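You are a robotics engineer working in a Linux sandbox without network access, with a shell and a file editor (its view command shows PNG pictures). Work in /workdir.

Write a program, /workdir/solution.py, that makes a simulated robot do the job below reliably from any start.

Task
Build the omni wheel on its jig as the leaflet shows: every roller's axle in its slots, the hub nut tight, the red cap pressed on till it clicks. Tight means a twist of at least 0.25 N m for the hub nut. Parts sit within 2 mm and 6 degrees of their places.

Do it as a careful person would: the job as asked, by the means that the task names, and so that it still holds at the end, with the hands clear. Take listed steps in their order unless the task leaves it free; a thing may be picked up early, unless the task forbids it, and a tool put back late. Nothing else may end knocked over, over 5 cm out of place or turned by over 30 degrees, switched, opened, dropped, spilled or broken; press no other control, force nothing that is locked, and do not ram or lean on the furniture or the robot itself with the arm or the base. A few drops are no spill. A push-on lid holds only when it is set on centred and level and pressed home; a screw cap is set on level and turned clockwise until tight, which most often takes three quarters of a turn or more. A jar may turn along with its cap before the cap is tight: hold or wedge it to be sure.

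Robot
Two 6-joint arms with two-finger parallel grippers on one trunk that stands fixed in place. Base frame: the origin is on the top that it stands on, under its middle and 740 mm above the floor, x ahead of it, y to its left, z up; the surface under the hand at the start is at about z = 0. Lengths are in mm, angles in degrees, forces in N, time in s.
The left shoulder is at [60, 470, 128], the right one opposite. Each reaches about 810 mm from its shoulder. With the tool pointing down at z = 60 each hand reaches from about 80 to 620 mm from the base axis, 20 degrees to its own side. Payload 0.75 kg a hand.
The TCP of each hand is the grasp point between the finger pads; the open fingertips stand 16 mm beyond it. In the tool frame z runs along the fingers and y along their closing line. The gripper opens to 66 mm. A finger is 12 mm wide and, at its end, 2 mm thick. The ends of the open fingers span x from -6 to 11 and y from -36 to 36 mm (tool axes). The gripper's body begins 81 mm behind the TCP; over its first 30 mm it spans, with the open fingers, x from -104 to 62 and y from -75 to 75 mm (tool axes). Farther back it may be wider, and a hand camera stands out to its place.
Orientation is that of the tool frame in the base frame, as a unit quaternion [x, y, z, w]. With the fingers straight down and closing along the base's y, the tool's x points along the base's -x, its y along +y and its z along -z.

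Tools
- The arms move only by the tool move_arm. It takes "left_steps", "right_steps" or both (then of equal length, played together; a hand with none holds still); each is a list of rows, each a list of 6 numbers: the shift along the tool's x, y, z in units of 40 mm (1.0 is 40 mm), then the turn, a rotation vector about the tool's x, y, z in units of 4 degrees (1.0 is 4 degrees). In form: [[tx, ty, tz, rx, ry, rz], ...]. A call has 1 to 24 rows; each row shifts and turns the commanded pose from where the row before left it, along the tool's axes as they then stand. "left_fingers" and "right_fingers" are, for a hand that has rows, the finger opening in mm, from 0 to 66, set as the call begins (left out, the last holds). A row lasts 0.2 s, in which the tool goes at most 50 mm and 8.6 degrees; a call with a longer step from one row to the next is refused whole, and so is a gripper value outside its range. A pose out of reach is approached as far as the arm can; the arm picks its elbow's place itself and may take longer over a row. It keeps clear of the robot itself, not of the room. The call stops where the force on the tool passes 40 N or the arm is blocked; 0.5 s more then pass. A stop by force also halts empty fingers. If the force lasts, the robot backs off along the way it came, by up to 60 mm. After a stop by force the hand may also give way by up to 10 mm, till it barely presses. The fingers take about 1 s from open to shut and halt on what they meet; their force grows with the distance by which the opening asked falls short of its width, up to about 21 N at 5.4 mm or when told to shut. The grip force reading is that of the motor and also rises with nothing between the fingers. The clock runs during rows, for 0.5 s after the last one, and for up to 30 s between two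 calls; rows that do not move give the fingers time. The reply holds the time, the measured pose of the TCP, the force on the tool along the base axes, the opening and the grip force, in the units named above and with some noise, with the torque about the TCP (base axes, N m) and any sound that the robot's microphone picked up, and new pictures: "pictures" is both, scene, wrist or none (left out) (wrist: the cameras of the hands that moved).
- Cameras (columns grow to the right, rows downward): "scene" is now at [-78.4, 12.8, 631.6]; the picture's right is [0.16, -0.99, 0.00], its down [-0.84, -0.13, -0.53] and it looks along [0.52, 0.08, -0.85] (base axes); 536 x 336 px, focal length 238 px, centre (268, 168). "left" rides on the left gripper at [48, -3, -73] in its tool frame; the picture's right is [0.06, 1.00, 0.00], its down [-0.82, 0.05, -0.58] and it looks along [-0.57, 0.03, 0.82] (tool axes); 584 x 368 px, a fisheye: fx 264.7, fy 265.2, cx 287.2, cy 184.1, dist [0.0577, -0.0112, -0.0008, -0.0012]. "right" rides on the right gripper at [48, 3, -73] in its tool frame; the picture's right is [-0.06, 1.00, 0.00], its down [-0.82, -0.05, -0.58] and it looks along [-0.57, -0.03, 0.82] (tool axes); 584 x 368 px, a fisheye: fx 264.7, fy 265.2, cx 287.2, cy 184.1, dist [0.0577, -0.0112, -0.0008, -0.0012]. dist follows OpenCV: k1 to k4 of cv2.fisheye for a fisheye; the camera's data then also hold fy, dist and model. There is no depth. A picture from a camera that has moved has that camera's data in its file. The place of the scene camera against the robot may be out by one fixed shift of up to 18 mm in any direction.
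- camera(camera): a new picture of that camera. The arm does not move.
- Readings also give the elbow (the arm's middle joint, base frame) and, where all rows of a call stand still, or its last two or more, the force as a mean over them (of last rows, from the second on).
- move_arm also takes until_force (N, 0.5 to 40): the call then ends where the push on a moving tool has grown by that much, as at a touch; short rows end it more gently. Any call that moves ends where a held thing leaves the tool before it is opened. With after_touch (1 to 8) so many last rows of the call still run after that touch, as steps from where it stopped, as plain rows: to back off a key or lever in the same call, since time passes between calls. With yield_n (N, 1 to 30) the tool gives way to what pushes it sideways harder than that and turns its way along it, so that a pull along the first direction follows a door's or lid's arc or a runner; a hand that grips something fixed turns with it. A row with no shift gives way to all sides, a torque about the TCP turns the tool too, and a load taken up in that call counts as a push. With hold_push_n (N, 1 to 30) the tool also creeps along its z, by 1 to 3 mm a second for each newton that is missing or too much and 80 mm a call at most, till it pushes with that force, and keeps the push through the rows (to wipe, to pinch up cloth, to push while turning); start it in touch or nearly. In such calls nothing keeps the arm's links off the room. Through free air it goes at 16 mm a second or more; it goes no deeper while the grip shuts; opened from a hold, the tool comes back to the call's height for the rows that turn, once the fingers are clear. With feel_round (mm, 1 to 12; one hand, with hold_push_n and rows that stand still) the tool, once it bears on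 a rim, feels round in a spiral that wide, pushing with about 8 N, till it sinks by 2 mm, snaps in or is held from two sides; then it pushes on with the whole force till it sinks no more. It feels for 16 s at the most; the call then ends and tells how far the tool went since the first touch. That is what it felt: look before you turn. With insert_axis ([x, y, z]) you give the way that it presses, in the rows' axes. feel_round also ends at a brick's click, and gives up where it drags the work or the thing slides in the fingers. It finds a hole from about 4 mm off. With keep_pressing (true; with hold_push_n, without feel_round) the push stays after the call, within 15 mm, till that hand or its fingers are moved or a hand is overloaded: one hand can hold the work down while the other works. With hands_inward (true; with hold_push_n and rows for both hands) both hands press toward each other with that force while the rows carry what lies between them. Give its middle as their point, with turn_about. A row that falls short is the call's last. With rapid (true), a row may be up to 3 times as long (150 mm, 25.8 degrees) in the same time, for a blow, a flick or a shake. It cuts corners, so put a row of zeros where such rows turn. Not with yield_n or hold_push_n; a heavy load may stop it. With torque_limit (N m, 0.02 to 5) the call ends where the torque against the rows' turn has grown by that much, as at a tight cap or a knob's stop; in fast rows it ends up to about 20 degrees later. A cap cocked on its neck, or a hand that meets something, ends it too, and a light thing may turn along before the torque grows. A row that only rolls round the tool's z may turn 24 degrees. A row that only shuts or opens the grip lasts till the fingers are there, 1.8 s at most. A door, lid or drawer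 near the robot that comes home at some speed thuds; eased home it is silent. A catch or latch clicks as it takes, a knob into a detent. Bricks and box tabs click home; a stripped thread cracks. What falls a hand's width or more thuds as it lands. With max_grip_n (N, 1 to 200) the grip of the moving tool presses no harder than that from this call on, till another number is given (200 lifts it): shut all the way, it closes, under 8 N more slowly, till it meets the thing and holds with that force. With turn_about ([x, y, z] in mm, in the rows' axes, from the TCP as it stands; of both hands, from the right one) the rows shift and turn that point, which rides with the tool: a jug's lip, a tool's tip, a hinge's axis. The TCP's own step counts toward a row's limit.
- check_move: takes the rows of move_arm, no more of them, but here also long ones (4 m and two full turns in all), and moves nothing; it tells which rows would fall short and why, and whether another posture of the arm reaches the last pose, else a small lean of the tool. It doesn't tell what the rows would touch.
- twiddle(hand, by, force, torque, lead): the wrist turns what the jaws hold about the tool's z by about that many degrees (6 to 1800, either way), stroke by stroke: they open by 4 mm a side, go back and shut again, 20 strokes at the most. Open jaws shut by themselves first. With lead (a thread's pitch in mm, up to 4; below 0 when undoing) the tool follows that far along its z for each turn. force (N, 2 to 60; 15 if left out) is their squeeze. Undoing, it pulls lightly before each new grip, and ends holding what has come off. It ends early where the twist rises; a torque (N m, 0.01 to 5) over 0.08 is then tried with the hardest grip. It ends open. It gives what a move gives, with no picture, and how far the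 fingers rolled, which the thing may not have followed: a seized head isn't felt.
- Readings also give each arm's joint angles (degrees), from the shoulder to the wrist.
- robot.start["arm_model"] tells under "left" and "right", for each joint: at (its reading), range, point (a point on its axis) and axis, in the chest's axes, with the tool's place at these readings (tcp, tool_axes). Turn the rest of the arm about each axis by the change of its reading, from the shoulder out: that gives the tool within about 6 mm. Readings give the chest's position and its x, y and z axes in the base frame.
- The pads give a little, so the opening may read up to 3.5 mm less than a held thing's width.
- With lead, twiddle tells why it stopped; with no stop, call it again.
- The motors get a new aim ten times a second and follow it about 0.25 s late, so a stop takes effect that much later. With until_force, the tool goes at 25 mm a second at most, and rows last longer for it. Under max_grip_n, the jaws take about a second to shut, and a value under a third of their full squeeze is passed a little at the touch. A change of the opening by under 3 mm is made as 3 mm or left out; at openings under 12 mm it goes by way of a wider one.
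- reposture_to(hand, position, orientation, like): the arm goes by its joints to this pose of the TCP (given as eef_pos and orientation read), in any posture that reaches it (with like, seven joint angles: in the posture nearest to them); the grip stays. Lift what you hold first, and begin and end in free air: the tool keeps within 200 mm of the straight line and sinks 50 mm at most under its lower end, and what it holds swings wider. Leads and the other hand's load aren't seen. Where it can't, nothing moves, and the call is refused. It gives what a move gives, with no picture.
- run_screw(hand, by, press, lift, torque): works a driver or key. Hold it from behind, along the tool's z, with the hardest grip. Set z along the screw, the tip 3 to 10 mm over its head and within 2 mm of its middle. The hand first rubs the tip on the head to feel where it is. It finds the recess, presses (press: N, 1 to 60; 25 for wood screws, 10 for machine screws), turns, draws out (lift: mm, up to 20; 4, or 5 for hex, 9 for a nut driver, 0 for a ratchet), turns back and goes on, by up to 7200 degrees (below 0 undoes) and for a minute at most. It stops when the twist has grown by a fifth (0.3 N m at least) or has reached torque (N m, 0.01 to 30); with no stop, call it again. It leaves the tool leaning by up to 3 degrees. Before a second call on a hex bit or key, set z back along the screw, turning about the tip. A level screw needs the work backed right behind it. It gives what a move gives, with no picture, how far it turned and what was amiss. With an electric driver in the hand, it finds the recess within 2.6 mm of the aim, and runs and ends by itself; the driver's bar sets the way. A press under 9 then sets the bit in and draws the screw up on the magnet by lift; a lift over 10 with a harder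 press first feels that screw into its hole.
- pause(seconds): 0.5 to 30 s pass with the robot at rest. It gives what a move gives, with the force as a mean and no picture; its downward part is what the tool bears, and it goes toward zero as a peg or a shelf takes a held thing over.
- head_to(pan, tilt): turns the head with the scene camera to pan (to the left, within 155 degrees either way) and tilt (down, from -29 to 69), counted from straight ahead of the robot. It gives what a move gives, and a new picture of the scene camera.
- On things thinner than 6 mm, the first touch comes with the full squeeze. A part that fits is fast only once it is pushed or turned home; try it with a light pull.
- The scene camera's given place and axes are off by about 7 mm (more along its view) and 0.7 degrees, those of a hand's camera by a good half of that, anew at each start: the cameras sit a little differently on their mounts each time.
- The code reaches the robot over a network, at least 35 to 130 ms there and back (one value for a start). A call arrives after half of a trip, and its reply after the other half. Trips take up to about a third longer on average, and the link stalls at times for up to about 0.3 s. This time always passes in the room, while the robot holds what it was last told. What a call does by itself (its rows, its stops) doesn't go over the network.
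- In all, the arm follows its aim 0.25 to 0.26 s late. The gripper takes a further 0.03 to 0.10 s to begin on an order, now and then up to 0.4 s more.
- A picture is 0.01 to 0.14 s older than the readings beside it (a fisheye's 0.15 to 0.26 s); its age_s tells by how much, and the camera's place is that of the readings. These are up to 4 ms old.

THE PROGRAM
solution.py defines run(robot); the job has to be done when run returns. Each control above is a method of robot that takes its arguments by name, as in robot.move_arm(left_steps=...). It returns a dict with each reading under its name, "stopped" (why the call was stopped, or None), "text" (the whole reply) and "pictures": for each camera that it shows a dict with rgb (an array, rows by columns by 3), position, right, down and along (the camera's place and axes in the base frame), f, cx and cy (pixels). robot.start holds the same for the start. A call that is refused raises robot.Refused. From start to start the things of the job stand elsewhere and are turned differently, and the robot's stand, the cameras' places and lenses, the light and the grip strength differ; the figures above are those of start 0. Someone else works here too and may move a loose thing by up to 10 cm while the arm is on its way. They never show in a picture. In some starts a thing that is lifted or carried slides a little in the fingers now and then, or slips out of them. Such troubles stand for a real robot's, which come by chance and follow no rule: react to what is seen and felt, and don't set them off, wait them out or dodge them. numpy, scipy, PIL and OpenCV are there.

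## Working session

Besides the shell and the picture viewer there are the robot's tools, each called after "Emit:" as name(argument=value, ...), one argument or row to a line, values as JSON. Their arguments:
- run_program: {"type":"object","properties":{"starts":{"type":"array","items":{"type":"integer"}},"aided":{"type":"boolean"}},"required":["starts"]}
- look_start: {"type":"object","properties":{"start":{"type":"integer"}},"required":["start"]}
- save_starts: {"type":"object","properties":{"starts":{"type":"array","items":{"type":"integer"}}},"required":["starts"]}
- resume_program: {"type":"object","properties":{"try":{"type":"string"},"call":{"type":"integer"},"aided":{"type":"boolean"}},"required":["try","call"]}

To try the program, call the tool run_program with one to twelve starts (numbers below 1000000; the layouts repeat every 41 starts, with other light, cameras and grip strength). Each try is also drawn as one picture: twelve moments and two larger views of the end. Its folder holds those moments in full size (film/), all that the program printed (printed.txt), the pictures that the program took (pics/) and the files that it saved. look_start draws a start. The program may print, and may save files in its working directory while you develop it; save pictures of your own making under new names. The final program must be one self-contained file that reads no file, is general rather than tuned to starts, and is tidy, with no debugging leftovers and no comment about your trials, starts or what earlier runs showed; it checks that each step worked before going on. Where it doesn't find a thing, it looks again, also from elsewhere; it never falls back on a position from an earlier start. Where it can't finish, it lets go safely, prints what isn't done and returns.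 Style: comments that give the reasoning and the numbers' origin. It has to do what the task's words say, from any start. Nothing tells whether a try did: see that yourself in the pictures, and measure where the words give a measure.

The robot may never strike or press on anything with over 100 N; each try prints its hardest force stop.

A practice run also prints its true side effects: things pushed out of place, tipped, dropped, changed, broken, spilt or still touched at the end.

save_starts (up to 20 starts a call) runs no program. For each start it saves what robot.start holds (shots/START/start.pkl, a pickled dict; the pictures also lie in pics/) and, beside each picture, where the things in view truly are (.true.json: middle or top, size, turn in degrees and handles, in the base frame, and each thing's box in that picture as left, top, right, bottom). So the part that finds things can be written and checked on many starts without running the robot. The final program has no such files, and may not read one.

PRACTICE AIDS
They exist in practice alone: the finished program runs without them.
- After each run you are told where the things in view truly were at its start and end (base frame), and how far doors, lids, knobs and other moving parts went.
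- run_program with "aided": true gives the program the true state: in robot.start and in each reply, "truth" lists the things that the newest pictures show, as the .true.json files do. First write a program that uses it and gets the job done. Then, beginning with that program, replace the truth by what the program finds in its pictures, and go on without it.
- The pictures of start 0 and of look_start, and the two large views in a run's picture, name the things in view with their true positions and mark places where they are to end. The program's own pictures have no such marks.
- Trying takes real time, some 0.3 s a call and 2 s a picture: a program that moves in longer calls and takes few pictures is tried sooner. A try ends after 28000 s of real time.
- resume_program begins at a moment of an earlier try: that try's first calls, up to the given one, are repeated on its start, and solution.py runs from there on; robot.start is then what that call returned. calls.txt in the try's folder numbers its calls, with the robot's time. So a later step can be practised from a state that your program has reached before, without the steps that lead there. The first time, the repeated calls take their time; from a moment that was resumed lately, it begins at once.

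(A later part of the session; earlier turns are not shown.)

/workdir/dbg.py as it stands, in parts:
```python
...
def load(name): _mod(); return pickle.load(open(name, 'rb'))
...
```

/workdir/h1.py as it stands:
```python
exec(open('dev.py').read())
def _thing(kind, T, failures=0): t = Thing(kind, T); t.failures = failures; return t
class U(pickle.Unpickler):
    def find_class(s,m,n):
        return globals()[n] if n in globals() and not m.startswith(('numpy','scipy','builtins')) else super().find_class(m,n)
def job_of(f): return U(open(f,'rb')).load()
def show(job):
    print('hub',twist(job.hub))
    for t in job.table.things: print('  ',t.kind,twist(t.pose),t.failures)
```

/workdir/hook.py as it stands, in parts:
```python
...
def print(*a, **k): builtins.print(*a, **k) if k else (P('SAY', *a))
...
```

```bash
cd /workdir; for d in runs/034_start*; do echo "== $d"; grep -E "SAY|CHOOSE (middle|cover|nut|cap)|spot.*(middle|cover)" $d/out.txt | grep -v "truth \[\]" | grep -v "SAY dropped" | cut -c1-150 | awk '{k=$3 $4 $5 $6; c[k]++; if (c[k]<=3) print}' | head -24; done
```

```text
== runs/034_start29
[24 55s]    spot +middle[384. 451.] 
[38 98s]    spot +cover[ 254. -267.] +roller[ 412. -182.] 
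[59 139s] SAY DROP roller 0.8 [253.  43.  72.]
[73 164s] SAY a roller is not in its seat
[125 251s] SAY DROP roller 0.69 [203. 223. 118.]
[259 442s] CHOOSE middle left [384.4  450.97   0.92  37.87] grip 0 cost 0.06 lean 0 of 1 cpu 0.1
[272 466s] SAY DROP middle 0.55 [253. 268. 113.]
[277 470s]    spot +middle[252. 269.] 
[277 470s] SAY truth [('middle', [252.0, 272.0, 38.0], 0)]
[279 474s] CHOOSE middle left [251.58 268.73  20.47  43.97] grip 0 cost 0.05 lean 0 of 1 cpu 0.1
[284 481s]    spot -middle[252. 268.] d10
[288 491s]    spot +middle[252. 270.] 
[292 500s] CHOOSE middle left [251.84 270.9   15.81  43.65] grip 0 cost 0.04 lean 1 of 1 cpu 0.1
[298 511s]    spot -middle[252. 269.] d11
[302 519s]    spot +middle[252. 266.] 
[306 526s] CHOOSE middle left [252.27 266.35  17.12  43.8 ] grip 0 cost 0.09 lean 1 of 1 cpu 0.1
[311 534s]    spot -middle[252. 269.] d12
[313 538s]    spot +middle[252. 267.] 
[319 550s] CHOOSE middle left [251.61 268.29  19.05  43.76] grip 0 cost 0.07 lean 1 of 1 cpu 0.1
[324 558s]    spot -middle[252. 268.] d13
[328 568s]    spot +middle[251. 269.] 
[332 576s] CHOOSE middle left [251.41 270.52  16.91  43.78] grip 0 cost 0.04 lean 1 of 1 cpu 0.1
[337 585s]    spot -middle[252. 269.] d14
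[341 593s]    spot +middle[252. 266.] 
== runs/034_start30
[23 54s]    spot +middle[314. 495.] +cover[ 333. -234.] 
[89 182s] SAY DROP roller 0.4 [308.   4.  71.]
[216 373s] CHOOSE middle left [315.71 487.18   0.26  -2.5 ] grip 0 cost 0.02 lean 0 of 1 cpu 0.1
[231 399s] SAY DROP middle 0.37 [233. 376.  86.]
[236 404s]    spot +middle[234. 364.] 
[236 404s] SAY truth [('middle', [238.0, 364.0, 30.0], 12)]
[238 410s] CHOOSE middle left [234.03 364.2   13.49  60.99] grip 0 cost 0.5 lean 12 of 1 cpu 0.1
[243 418s]    spot -middle[235. 364.] d1
[246 426s]    spot +middle[234. 367.] -roller[181. 353.] d2
[252 439s] CHOOSE middle left [233.45 367.03  11.    60.98] grip 0 cost 0.51 lean 12 of 1 cpu 0.1
[257 450s]    spot -middle[233. 367.] d3
[260 455s]    spot +middle[235. 365.] 
[266 467s] CHOOSE middle left [234.07 365.51  10.8   61.16] grip 0 cost 0.48 lean 10 of 1 cpu 0.1
[271 476s]    spot -middle[235. 364.] d4
[275 484s]    spot +middle[234. 365.] 
[279 493s] CHOOSE middle left [233.2  365.11  11.95  60.97] grip 0 cost 0.54 lean 12 of 1 cpu 0.1
[284 502s]    spot -middle[235. 364.] d5
[286 509s]    spot +middle[234. 367.] +roller[181. 331.] 
[292 521s] CHOOSE middle left [233.69 366.76  11.19  60.94] grip 0 cost 0.51 lean 12 of 1 cpu 0.1
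[298 532s]    spot -middle[235. 364.] d6
[300 537s]    spot +middle[235. 364.] 
[306 550s] CHOOSE middle left [234.11 364.76  11.3   61.16] grip 0 cost 0.5 lean 11 of 1 cpu 0.1
[311 558s]    spot -middle[235. 365.] d7
[313 564s]    spot +middle[235. 366.] 
== runs/034_start35
[20 48s]    spot +middle[250. 389.] 
[36 93s]    spot +cover[ 192. -329.] 
[42 105s] CHOOSE cap left [334.64  89.61  -0.2   -0.01] grip 0 cost 0.3 lean 1 of 1 cpu 0.0
[75 166s] SAY DROP roller 0.31 [208.  56.  60.]
[242 419s] CHOOSE middle left [249.39 389.92  -0.45  60.45] grip 0 cost 0.03 lean 0 of 1 cpu 0.1
[245 426s] CHOOSE middle left [286.12 342.21   1.95  62.25] grip 0 cost 0.02 lean 0 of 1 cpu 0.1
[258 446s] SAY DROP middle 0.24 [282. 240. 100.]
[263 451s] SAY truth [('middle', [284.0, 245.0, 32.0], 13)]
[279 494s]    spot +middle[287. 243.] -roller[266. 241.] d1
[283 503s] CHOOSE middle left [286.24 243.99  11.77  53.08] grip 0 cost 0.51 lean 12 of 1 cpu 0.1
[287 513s]    spot -middle[286. 244.] d2
[292 522s]    spot +middle[288. 240.] 
[296 530s] CHOOSE middle left [286.88 239.77  11.5   53.34] grip 0 cost 0.53 lean 12 of 1 cpu 0.1
[300 537s]    spot -middle[287. 240.] d3
[303 542s]    spot +middle[287. 241.] 
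[309 554s] CHOOSE middle left [285.85 241.33  13.26  53.13] grip 0 cost 0.55 lean 12 of 1 cpu 0.1
[313 562s]    spot -middle[286. 241.] d4
[318 571s]    spot +middle[287. 243.] 
[322 580s] CHOOSE middle left [285.79 242.65  12.48  53.02] grip 0 cost 0.53 lean 12 of 1 cpu 0.1
[326 589s]    spot -middle[286. 243.] d5
[333 602s]    spot +middle[287. 240.] 
[335 605s] CHOOSE middle left [287.22 239.75  11.96  53.22] grip 0 cost 0.54 lean 12 of 1 cpu 0.1
[339 613s]    spot -middle[287. 240.] d6
[342 618s]    spot +middle[287. 241.] 
== runs/034_start37
[18 45s]    spot +middle[305. 312.] +roller[164. 225.] +roller[489. 263.] +roller[561. 337.] +roller[ 77. 208.] +roller[146.  -4.] 
[36 94s]    spot +cover[ 383. -390.] 
[205 351s] CHOOSE middle left [303.57 313.06   0.03  42.54] grip 0 cost 0.08 lean 2 of 1 cpu 0.1
[219 373s] SAY DROP middle 0.08 [282. 308.  55.]
[224 379s]    spot +middle[283. 283.] 
[226 385s] CHOOSE middle left [283.14 282.56   1.26  38.72] grip 0 cost 0.02 lean 0 of 1 cpu 0.1
[239 410s] SAY DROP middle 0.68 [310. 102. 123.]
[244 414s]    spot +middle[315. 127.] 
[244 414s] SAY truth [('middle', [312.0, 121.0, 35.0], 11)]
[246 418s] CHOOSE middle left [314.84 126.72  16.89  15.55] grip 0 cost 0.41 lean 10 of 1 cpu 0.1
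[251 425s]    spot -middle[315. 127.] d1
[253 430s]    spot +middle[316. 125.] 
[259 442s]    spot -middle[314. 125.] d2
[268 466s]    spot +middle[314. 129.] +roller[400. 133.] 
[268 466s] CHOOSE middle left [314.03 129.28  14.62  15.83] grip 0 cost 0.42 lean 10 of 1 cpu 0.1
[274 480s]    spot -middle[316. 126.] d3
[280 495s]    spot +middle[316. 118.] 
[282 498s] CHOOSE middle left [316.17 118.    12.49  15.39] grip 0 cost 0.59 lean 9 of 1 cpu 0.1
[288 512s]    spot -middle[315. 126.] d4
[313 575s] SAY no middle is to be seen
[316 580s] SAY truth [('middle', [312.0, 121.0, 35.0], 11)]
[321 591s]    spot +middle[316. 126.] 
[327 603s]    spot -middle[315. 124.] d7
[336 626s]    spot +middle[315. 130.] 
== runs/034_start38
[16 33s]    spot +cover[ 330. -295.] +nut[106. -30.] +roller[407. -66.] +roller[415.  -2.] 
[20 51s]    spot +middle[247. 424.] 
[192 339s] CHOOSE middle left [244.65 425.06  -0.07  41.6 ] grip 0 cost 0.05 lean 0 of 1 cpu 0.1
[209 368s] SAY DROP middle 0.42 [326. 241. 118.]
[214 373s]    spot +middle[333. 253.] 
[214 373s] SAY truth [('middle', [335.0, 256.0, 29.0], 10)]
[216 377s] CHOOSE middle left [332.55 253.23  11.49  31.93] grip 0 cost 0.45 lean 10 of 1 cpu 0.1
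[221 384s]    spot -middle[333. 253.] d1
[227 398s]    spot +middle[332. 256.] 
[229 402s] CHOOSE middle left [332.22 255.58   9.42  32.12] grip 0 cost 0.46 lean 10 of 1 cpu 0.1
[234 412s]    spot -middle[333. 253.] d3
[240 426s]    spot +middle[334. 253.] -roller[275. 286.] d4
[242 430s] CHOOSE middle left [333.7  253.26   8.81  32.1 ] grip 0 cost 0.43 lean 10 of 1 cpu 0.1
[247 437s]    spot -middle[332. 253.] d5
[249 442s]    spot +middle[335. 254.] 
[255 454s] CHOOSE middle left [332.83 254.4    7.8   32.08] grip 0 cost 0.38 lean 8 of 1 cpu 0.1
[260 462s]    spot -middle[333. 253.] d7
[266 475s]    spot +middle[332. 255.] 
[268 479s] CHOOSE middle left [332.11 254.71   9.93  31.95] grip 0 cost 0.47 lean 10 of 1 cpu 0.1
[273 489s]    spot -middle[332. 253.] d8
[279 502s]    spot +middle[334. 253.] 
[281 506s] CHOOSE middle left [333.74 253.09   9.33  32.16] grip 0 cost 0.43 lean 10 of 1 cpu 0.1
[286 513s]    spot -middle[333. 253.] d9
[288 518s]    spot +middle[335. 254.] 
== runs/034_start39
[16 32s]    spot +cover[  95. -286.] 
[20 50s]    spot +middle[270. 393.] 
[189 354s] CHOOSE middle left [269.64 392.98   0.62  21.96] grip 0 cost 0.08 lean 0 of 1 cpu 0.1
[202 377s] SAY DROP middle 0.21 [309. 323.  75.]
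[207 383s]    spot +middle[267. 338.] 
[209 388s] CHOOSE middle left [267.29 337.74   1.37  28.31] grip 0 cost 0.03 lean 0 of 1 cpu 0.1
[222 411s] SAY DROP middle 0.06 [270. 323.  49.]
[227 417s]    spot +middle[261. 358.] 
[229 423s] CHOOSE middle left [261.15 357.97   1.36  29.  ] grip 0 cost 0.03 lean 0 of 1 cpu 0.1
[365 643s] SAY DROP roller 0.22 [305. 205.  78.]
[429 782s] SAY DROP roller 0.69 [224. -42. 101.]
[523 960s] CHOOSE cover right [ 106.16 -289.17   -1.79   10.34] grip 0 cost 0.19 lean 1 of 1 cpu 0.2
[537 987s] SAY DROP cover 0.64 [224. -69. 124.]
[542 992s] SAY truth [('cover', [210.0, -76.0, 43.0], 37)]
[570 1058s] SAY no cover is to be seen
[573 1062s] SAY truth [('cover', [210.0, -76.0, 43.0], 37)]
[601 1126s] SAY no cover is to be seen
[604 1130s] SAY truth [('cover', [210.0, -76.0, 43.0], 37)]
[632 1190s] SAY no cover is to be seen
[677 1286s] SAY a roller is not in its seat
[705 1358s] SAY no roller is to be seen
[728 1408s] SAY no roller could be reached
[755 1469s] SAY no roller is to be seen
[759 1481s] SAY Not done: the upper rollers, the cover plate, the hub nut, the red cap, tightening the nut, pressing the cap home
```

```bash
cd /workdir && cat src/s2_fit.py; sed -n '/^def rack_shape/,/^def /p' src/s1_shapes.py; cat dbg.py | sed -n 1,60p; cat dev.py
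```

```text
# ---------------------------------------------------------------------------------------------
# Fitting a model to a picture
# ---------------------------------------------------------------------------------------------

def grain_of(image):
    """The edges' direction as a doubled angle, fading out under 4 grey levels a pixel."""
    smooth = cv2.GaussianBlur(image, (0, 0), .8)
    gx, gy = cv2.Sobel(smooth, -1, 1, 0) / 8, cv2.Sobel(smooth, -1, 0, 1) / 8
    xx, xy, yy = (gx * gx).sum(2), (gx * gy).sum(2), (gy * gy).sum(2)
    return cv2.GaussianBlur(np.dstack([xx - yy, 2 * xy]) / (xx + yy + 16)[..., None], (0, 0), 1.2)


def doubled(normals):
    return np.c_[normals[:, 0] ** 2 - normals[:, 1] ** 2, 2 * normals.prod(1)]


class Picture:
    """One picture, with the camera's pose and the known things that stand in its view."""

    GAMMA = 1.5     # undoes enough of the camera's tone curve for an edge to lie where it looks

    def __init__(self, data, camera=None):
        self.rgb = data['rgb']
        self.focal = np.array([data['f'], data.get('fy', data['f'])])
        self.centre = np.array([data['cx'], data['cy']])
        self.dist = data.get('dist')
        self.given = placed(data['position'], orthonormal([data['right'], data['down'], data['along']]))
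        self.camera = self.given if camera is None else camera
        self.blockers = []                      # (shape, pose, margin)
        self.linear = cv2.GaussianBlur(255 * (self.rgb.astype(np.float32) / 255) ** self.GAMMA, (0, 0), .6)
        self.grain = grain_of(self.linear)

    def move_to(self, camera):
        """Correct the camera's pose; the hand in the picture goes with it."""
        shift = camera @ inv(self.camera)
        self.camera, self.blockers = camera, [(shape, shift @ T, margin) for shape, T, margin in self.blockers]

    def _bend(self, angle):
        return 1 + sum(k * angle ** (2 * n + 2) for n, k in enumerate(self.dist))

    def project(self, points):
        """The pixels of points that are given in the camera's frame."""
        if self.dist is None:
            return points[..., :2] / np.maximum(points[..., 2:], 1e-6) * self.focal + self.centre
        r = np.hypot(points[..., 0], points[..., 1]) + 1e-9
        angle = np.minimum(np.arctan2(r, points[..., 2]), 1.6)
        return points[..., :2] * (angle * self._bend(angle) / r)[..., None] * self.focal + self.centre

    def pixels(self, points):
        return self.project(apply(inv(self.camera), points))

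    def rays(self, pixels):
        """Unit rays in the camera's frame."""
        m = (np.asarray(pixels, float) - self.centre) / self.focal
        r = np.linalg.norm(m, axis=-1, keepdims=True) + 1e-9
        angle = np.arctan(r)
        if self.dist is not None:
            for _ in range(8):
                angle = r / self._bend(angle)
        return np.concatenate([m * np.sin(angle) / r, np.cos(angle)], -1)

    def shows(self, points, blockers=()):
        """Which points lie in the picture and behind no known thing."""
        local = apply(inv(self.camera), points)
        u, v = self.project(local).T
        height, width = self.rgb.shape[:2]
        ok = (u > 4) & (u < width - 5) & (v > 4) & (v < height - 5)
        ok &= local[:, 2] > .55 * np.hypot(local[:, 0], local[:, 1])    # a fisheye's round frame
        for shape, T, margin in [*self.blockers, *blockers]:
            back = inv(T)
            ok[ok] = ~shape.hides(apply(back, points[ok]), apply(back, self.camera[:3, 3]), margin)
        return ok

    def colours(self, points):
        return cv2.remap(self.rgb, self.pixels(points)[None].astype(np.float32), None, cv2.INTER_LINEAR)[0] + 1.

    def visible_edges(self, shape, T, blockers=()):
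        eye = apply(inv(T), self.camera[:3, 3])
        edges = shape.edges(eye)
        edges = edges[self.shows(apply(T, edges[:, :3]), blockers)]
        sight = edges[:, :3] - eye
        sight /= np.linalg.norm(sight, axis=1, keepdims=True)
        edges = edges[abs((sight * edges[:, 3:]).sum(1)) < .95]         # not those seen end on
        return edges[~shape.hides(edges[:, :3], eye)]

    def outline(self, edges, T):
        """The pixels of edge points, and the edges' normals there."""
        pixels = self.pixels(apply(T, edges[:, :3]))
        along = self.pixels(apply(T, edges[:, :3] + .1 * edges[:, 3:])) - pixels
        return pixels, along[:, ::-1] * (-1, 1) / (np.linalg.norm(along, axis=1, keepdims=True) + 1e-12)

    def steps(self, pixels, normals, reach):
        """Along each normal: where the colour steps, and how sure (0 to 1) each step is."""
        k = np.arange(-reach - 1, reach + 1.01, .5)
        tangents = normals[:, ::-1] * (1, -1)
        grid = (pixels[:, None, None] + k[:, None] * normals[:, None, None]
                + np.array([-1.5, 0, 1.5])[:, None, None] * tangents[:, None, None])
        colour = cv2.remap(self.linear, grid.astype(np.float32).reshape(-1, len(k), 2), None, cv2.INTER_CUBIC,
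                           borderMode=cv2.BORDER_REPLICATE).reshape(len(pixels), 3, len(k), 3).mean(1)
        slope = np.linalg.norm(colour[:, 2:] - colour[:, :-2], axis=2)
        # The cameras' grain is about 1.5 grey levels in the dark and 5.5 in white.
        grey = (np.maximum(colour.mean(2)[:, 2:-2], 0) / 255 + 1e-3) ** (1 / self.GAMMA)
        noise = (1.5 + 4 * grey) * self.GAMMA * grey ** (self.GAMMA - 1)
        a, b, c = slope[:, :-2], slope[:, 1:-1], slope[:, 2:]
        peak = (b > a) & (b >= c)
        where = k[2:-2] + .25 * (a - c) / np.minimum(a - 2 * b + c, -1e-6)
        return np.where(peak, where, 0), np.where(peak, b ** 2 / (b ** 2 + (1.5 * noise) ** 2), 0)

    def slide(self, shape, T, reach, blockers=()):
        """Swing a model about the camera, by up to reach pixels, to where its edges fit best."""
        edges = self.visible_edges(shape, T, blockers)
        if len(edges) < 8:
            return T
        pixels, normals = self.outline(edges[::max(1, len(edges) // 300)], T)
        shifts = np.arange(-(reach // 2), reach // 2 + 1) * 2
        u, v = np.round(pixels).astype(int).T
        grain = self.grain[np.clip(v[:, None, None] + shifts[:, None], 0, self.rgb.shape[0] - 1),
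                           np.clip(u[:, None, None] + shifts, 0, self.rgb.shape[1] - 1)]
        match = np.einsum('nk,nijk->ij', doubled(normals), grain)
        row, column = np.unravel_index(match.argmax(), match.shape)
        middle = pixels.mean(0)
        swing = np.degrees(np.cross(self.rays(middle), self.rays(middle + (shifts[column], shifts[row]))))
        return self.camera @ pose(0, 0, 0, *swing) @ inv(self.camera) @ T

    def fit(self, shape, T, doubt, widths=(4, 2.5, 1.5, 1, .8), blockers=(), prior=None):
        """Move a model from T till its edges lie on the picture's.

        doubt is the spread of the six pose numbers about prior (or T), in the model's own frame.
        Each round weighs the colour steps that lie within about its width (pixels) of an edge.
        """
        prior = T if prior is None else prior
        stiffness = np.diag(1 / np.array(doubt, float) ** 2)
        for n, width in enumerate(widths):
            if n % 2 == 0:
                edges = self.visible_edges(shape, T, blockers)
            if len(edges) < 8:
                return Fit(prior, 0., 0, stiffness)
            pixels, normals = self.outline(edges, T)
            where, sure = self.steps(pixels, normals, np.ceil(2.5 * width))
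            J = np.array([((self.pixels(apply(T @ pose(*d), edges[:, :3])) - pixels) * normals).sum(1) * 100
                          for d in np.eye(6) * .01]).T
            strain, change = twist(inv(prior) @ T), np.zeros(6)
            for _ in range(5):
                w = sure * np.exp(-.5 * ((where - (J @ change)[:, None]) / width) ** 2)
                total = w.sum(1) + 1e-9
                weight = (w * sure).sum(1) / (total + .25) / (2 * width) ** 2
                information = J.T @ (J * weight[:, None]) + stiffness
                change = np.linalg.solve(information, J.T @ (weight * (w * where).sum(1) / total) - stiffness @ strain)
            T = T @ pose(*change)
        score = (sure * (abs(where - (J @ change)[:, None]) < 1)).max(1).mean()
        return Fit(T, score, len(edges), information)


class Fit:
    """A fitted pose; score is the share of the count visible edge points that lie on an edge."""

    def __init__(self, T, score, count, information):
        self.pose, self.score, self.count, self.spread = T, float(score), count, np.linalg.inv(information)


def rack_shape():
    """A channel along x, open at both ends."""
    shape = Shape(5)
    half = np.array([(32, 0), (32, 20), (21.4, 20), (21.4, 4)])
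    for m in (1, -1):
        for y, z in half:
            shape.line([(-122, m * y, z), (122, m * y, z)])
        shape.line([(m * 122, y, z) for y, z in np.r_[half, half[::-1] * (-1, 1)]], closed=True)
        shape.box((-122, 122), (m * 21.4, m * 32), (0, 20))
    shape.box((-122, 122), (-32, 32), (0, 4))
    return shape


def leaflet_shape():


# ---- development only ----
import pickle, time, builtins
np.set_printoptions(suppress=True, linewidth=200, precision=2)
LOG = []
class Spy:
    def __init__(s, robot): s.r = robot; s.start = robot.start; s.Refused = robot.Refused; s.n = 0; s.truth = robot.start.get('truth', []); s.t = 0; LOG.append(('start', {}, {k: v for k, v in robot.start.items() if k != 'pictures'}))
    def __getattr__(s, name):
        f = getattr(s.r, name)
        def g(**k):
            s.n += 1; r = f(**k); s.t = r.get('t', s.t)
            if r.get('truth'): s.truth = r['truth']
            LOG.append((name, k, {a: b for a, b in r.items() if a != 'pictures'}))
            if r.get('stopped'): print(f'  [{s.n}] STOP', r['stopped'][:150])
            return r
        return g
def savelog(): pickle.dump(LOG, open('log.pkl', 'wb'))
def down(x, y, z, yaw=0, pitch=0, roll=0): return pose(x, y, z, rz=yaw) @ pose(ry=180) @ pose(ry=pitch) @ pose(rx=roll)
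def draw(pic, items, k=2, g=.75):
    im = cv2.resize((255 * (pic.rgb[..., ::-1] / 255.) ** g).astype(np.uint8), None, fx=k, fy=k, interpolation=cv2.INTER_CUBIC)
    for j, (shape, T, *bl) in enumerate(items):
        e = pic.visible_edges(shape, T, *bl)
        if len(e):
            for u, v in pic.pixels(apply(T, e[:, :3])): cv2.circle(im, (int(((u + .5) * k - .5) * 16), int(((v + .5) * k - .5) * 16)), 10, [(0, 255, 255), (255, 0, 255), (255, 255, 0)][j % 3], -1, cv2.LINE_AA, 4)
    return np.ascontiguousarray(im[::-1, ::-1] if pic.dist is not None else im)
def jmove(a, goal, **k):
    q0, q1 = a.q, a.joints_for(goal); n = int(np.ceil(max(abs(q1 - q0).max() / 3.5, 2)))
    return a.follow([q0 + (q1 - q0) * s for s in np.r_[np.arange(1, n) / n, 1 - .3 / n, 1]], **k)
import sys, types
def _mod():
    m = types.ModuleType(__name__); m.__dict__.update(globals()); sys.modules[__name__] = m
def dump(obj, name): _mod(); pickle.dump(obj, open(name, 'wb'))
def load(name): _mod(); return pickle.load(open(name, 'rb'))
Spy.__reduce__ = lambda s: (int, ())
import json,glob,pickle,sys
exec(open('/workdir/core.py').read())
_src=open('/workdir/dbg.py').read(); exec(_src)
from plot import grid
def loadp(f):
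    d=json.load(open(f[:-4]+'.json')); d['rgb']=cv2.imread(f)[...,::-1].copy(); return d
class FakeRobot:
    def __init__(s,n): s.start=pickle.load(open(f'/workdir/shots/{n}/start.pkl','rb'))
    Refused=Exception
class U(pickle.Unpickler):
    def find_class(s,m,n):
        return globals()[n] if n in('Arm','Calibration','Shape','Picture','Fit','Job','Hand','Thing') else super().find_class(m,n)
def unp(f): return U(open(f,'rb')).load()
import lay
def survey(n):
    A,scene,views,truths=unp(glob.glob(f'/workdir/runs/02[01]_start{n}/views.pkl')[-1]); pics=[]
    for s,q,op,d in views:
        a=A[s]; T=a.tool_at(q); p=Picture(d,T@a.camera); p.blockers.append((jaws(op),T,1.2)); pics.append(p)
    tr={}
    for L in truths+[lay.truth(n)]:
        for x in L:
            if not any(k[0]==x['name'] and np.hypot(*(np.array(k[1])-x['centre'])[:2])<12 for k in tr): tr[(x['name'],tuple(x['centre']))]=x
    return A,Picture(scene),pics,list(tr.values())
STARTS=[3,7,8,13,15,18,25,32,33]
KN={'rubber roller':'roller','middle plate':'middle','cover plate':'cover','hub nut':'nut','thread cap':'cap','roller rack':'rack','hub plate':'hub','leaflet':'leaflet'}
```

```bash
cd /workdir && python3 - <<'EOF'
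import cv2, numpy as np, glob
ims=[]
for r,n in (('034_start29','d010'),('034_start30','d001'),('034_start37','d001'),('034_start38','d001')):
    ims.append(cv2.resize(cv2.imread(f'runs/{r}/{n}.jpg'),(584,368)))
fs=sorted(glob.glob('runs/034_start39/pics/*.png'), key=lambda f:int(f.split('/')[-1].split('_')[0]))
import re
print([f.split('/')[-1] for f in fs if 535<int(f.split('/')[-1].split('_')[0])<640])
cv2.imwrite('m.png', np.vstack([np.hstack(ims[:2]),np.hstack(ims[2:])]))
EOF
```

```text
['536_left.png', '538_left.png', '547_left.png', '550_left.png', '552_left.png', '558_left.png', '566_left.png', '570_right.png', '574_right.png', '577_right.png', '579_right.png', '585_right.png', '593_right.png', '596_left.png', '598_left.png', '601_left.png', '603_left.png', '605_left.png', '608_right.png', '610_right.png', '612_right.png', '614_right.png', '617_left.png', '619_left.png', '622_left.png', '625_left.png', '629_left.png', '631_left.png', '633_left.png', '635_left.png', '637_left.png']
```

View /workdir/runs/034_start39/film.png

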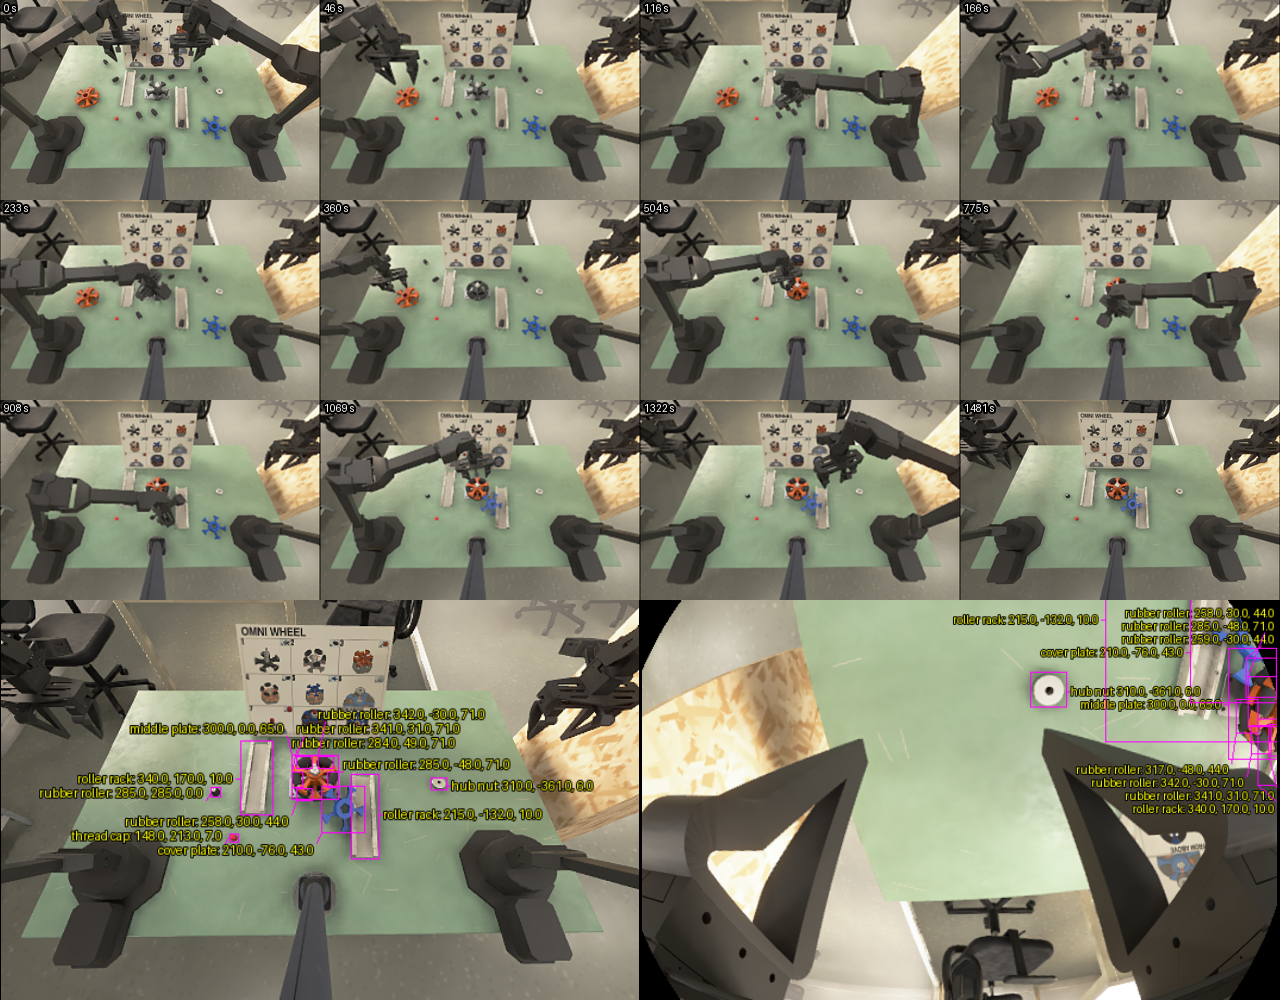

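```bash
cd /workdir && cat h5.py; cat runs/034_start39/calls.txt | sed -n 540,548p | cut -c1-200; python3 - <<'EOF'
import pickle
L=pickle.load(open('/workdir/runs/034_start39/log.pkl','rb'))
for n in (542,): print(L[n][0], L[n][1], [t for t in L[n][2].get('truth',[]) if 'cover' in t['name']])
EOF
```

```text
exec(open('h1.py').read())
def replay(run,jobf=None):
    jobs=sorted(glob.glob(run+'/job*.pkl'),key=lambda f:int(f.split('job')[-1][:-4])); job=job_of(jobf or jobs[-1]); out=[]
    LOGS=pickle.load(open(run+'/log.pkl','rb'))
    for f in sorted(glob.glob(run+'/pics/*.png')):
        side=f.split('_')[-1][:-4]
        if side not in SIDES: continue
        d=loadp(f); a=job.arms[SIDES.index(side)]; p=Picture(d); q=a.inverse(p.given@inv(a.mount)); T=a.tool_at(q); p.camera=T@a.camera; p.tool=T; p.name=f.split('/')[-1]; p.side=side; out.append(p)
    return job,out
if __name__=='__main__':
    job,P=replay('runs/022_start1')
    S=Shape(6)
    for r,z in((55,0),(55,100),(22,100),(22,200),(22,300)): S.arc(r,z)
    good=[p for p in P if p.shows(np.array([[0,0,50.],[50,0,0],[0,0,100]])).all()]
    good.sort(key=lambda p:np.hypot(*p.camera[:2,3])); print([(p.name,p.camera[:3,3].round()) for p in good])
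    cv2.imwrite('v/a.png',np.vstack([np.hstack([draw(p,[(S,pose())],1.3,.55) for p in good[i:i+2]]) for i in (0,2,4)]))
540 989.6 s move_arm
541 991.8 s move_arm
542 992.0 s camera
543 997.9 s move_arm
544 1003.1 s move_arm
545 1003.3 s camera
546 1008.1 s move_arm
547 1008.3 s camera
548 1011.0 s move_arm
camera {'camera': 'right'} [{'name': 'cover plate', 'centre': [210.0, -76.0, 43.0], 'size': [123.0, 119.0, 19.0], 'yaw': 108.0, 'tilt': 37, 'foot_top_z': [-12.0, 97.0]}]
```

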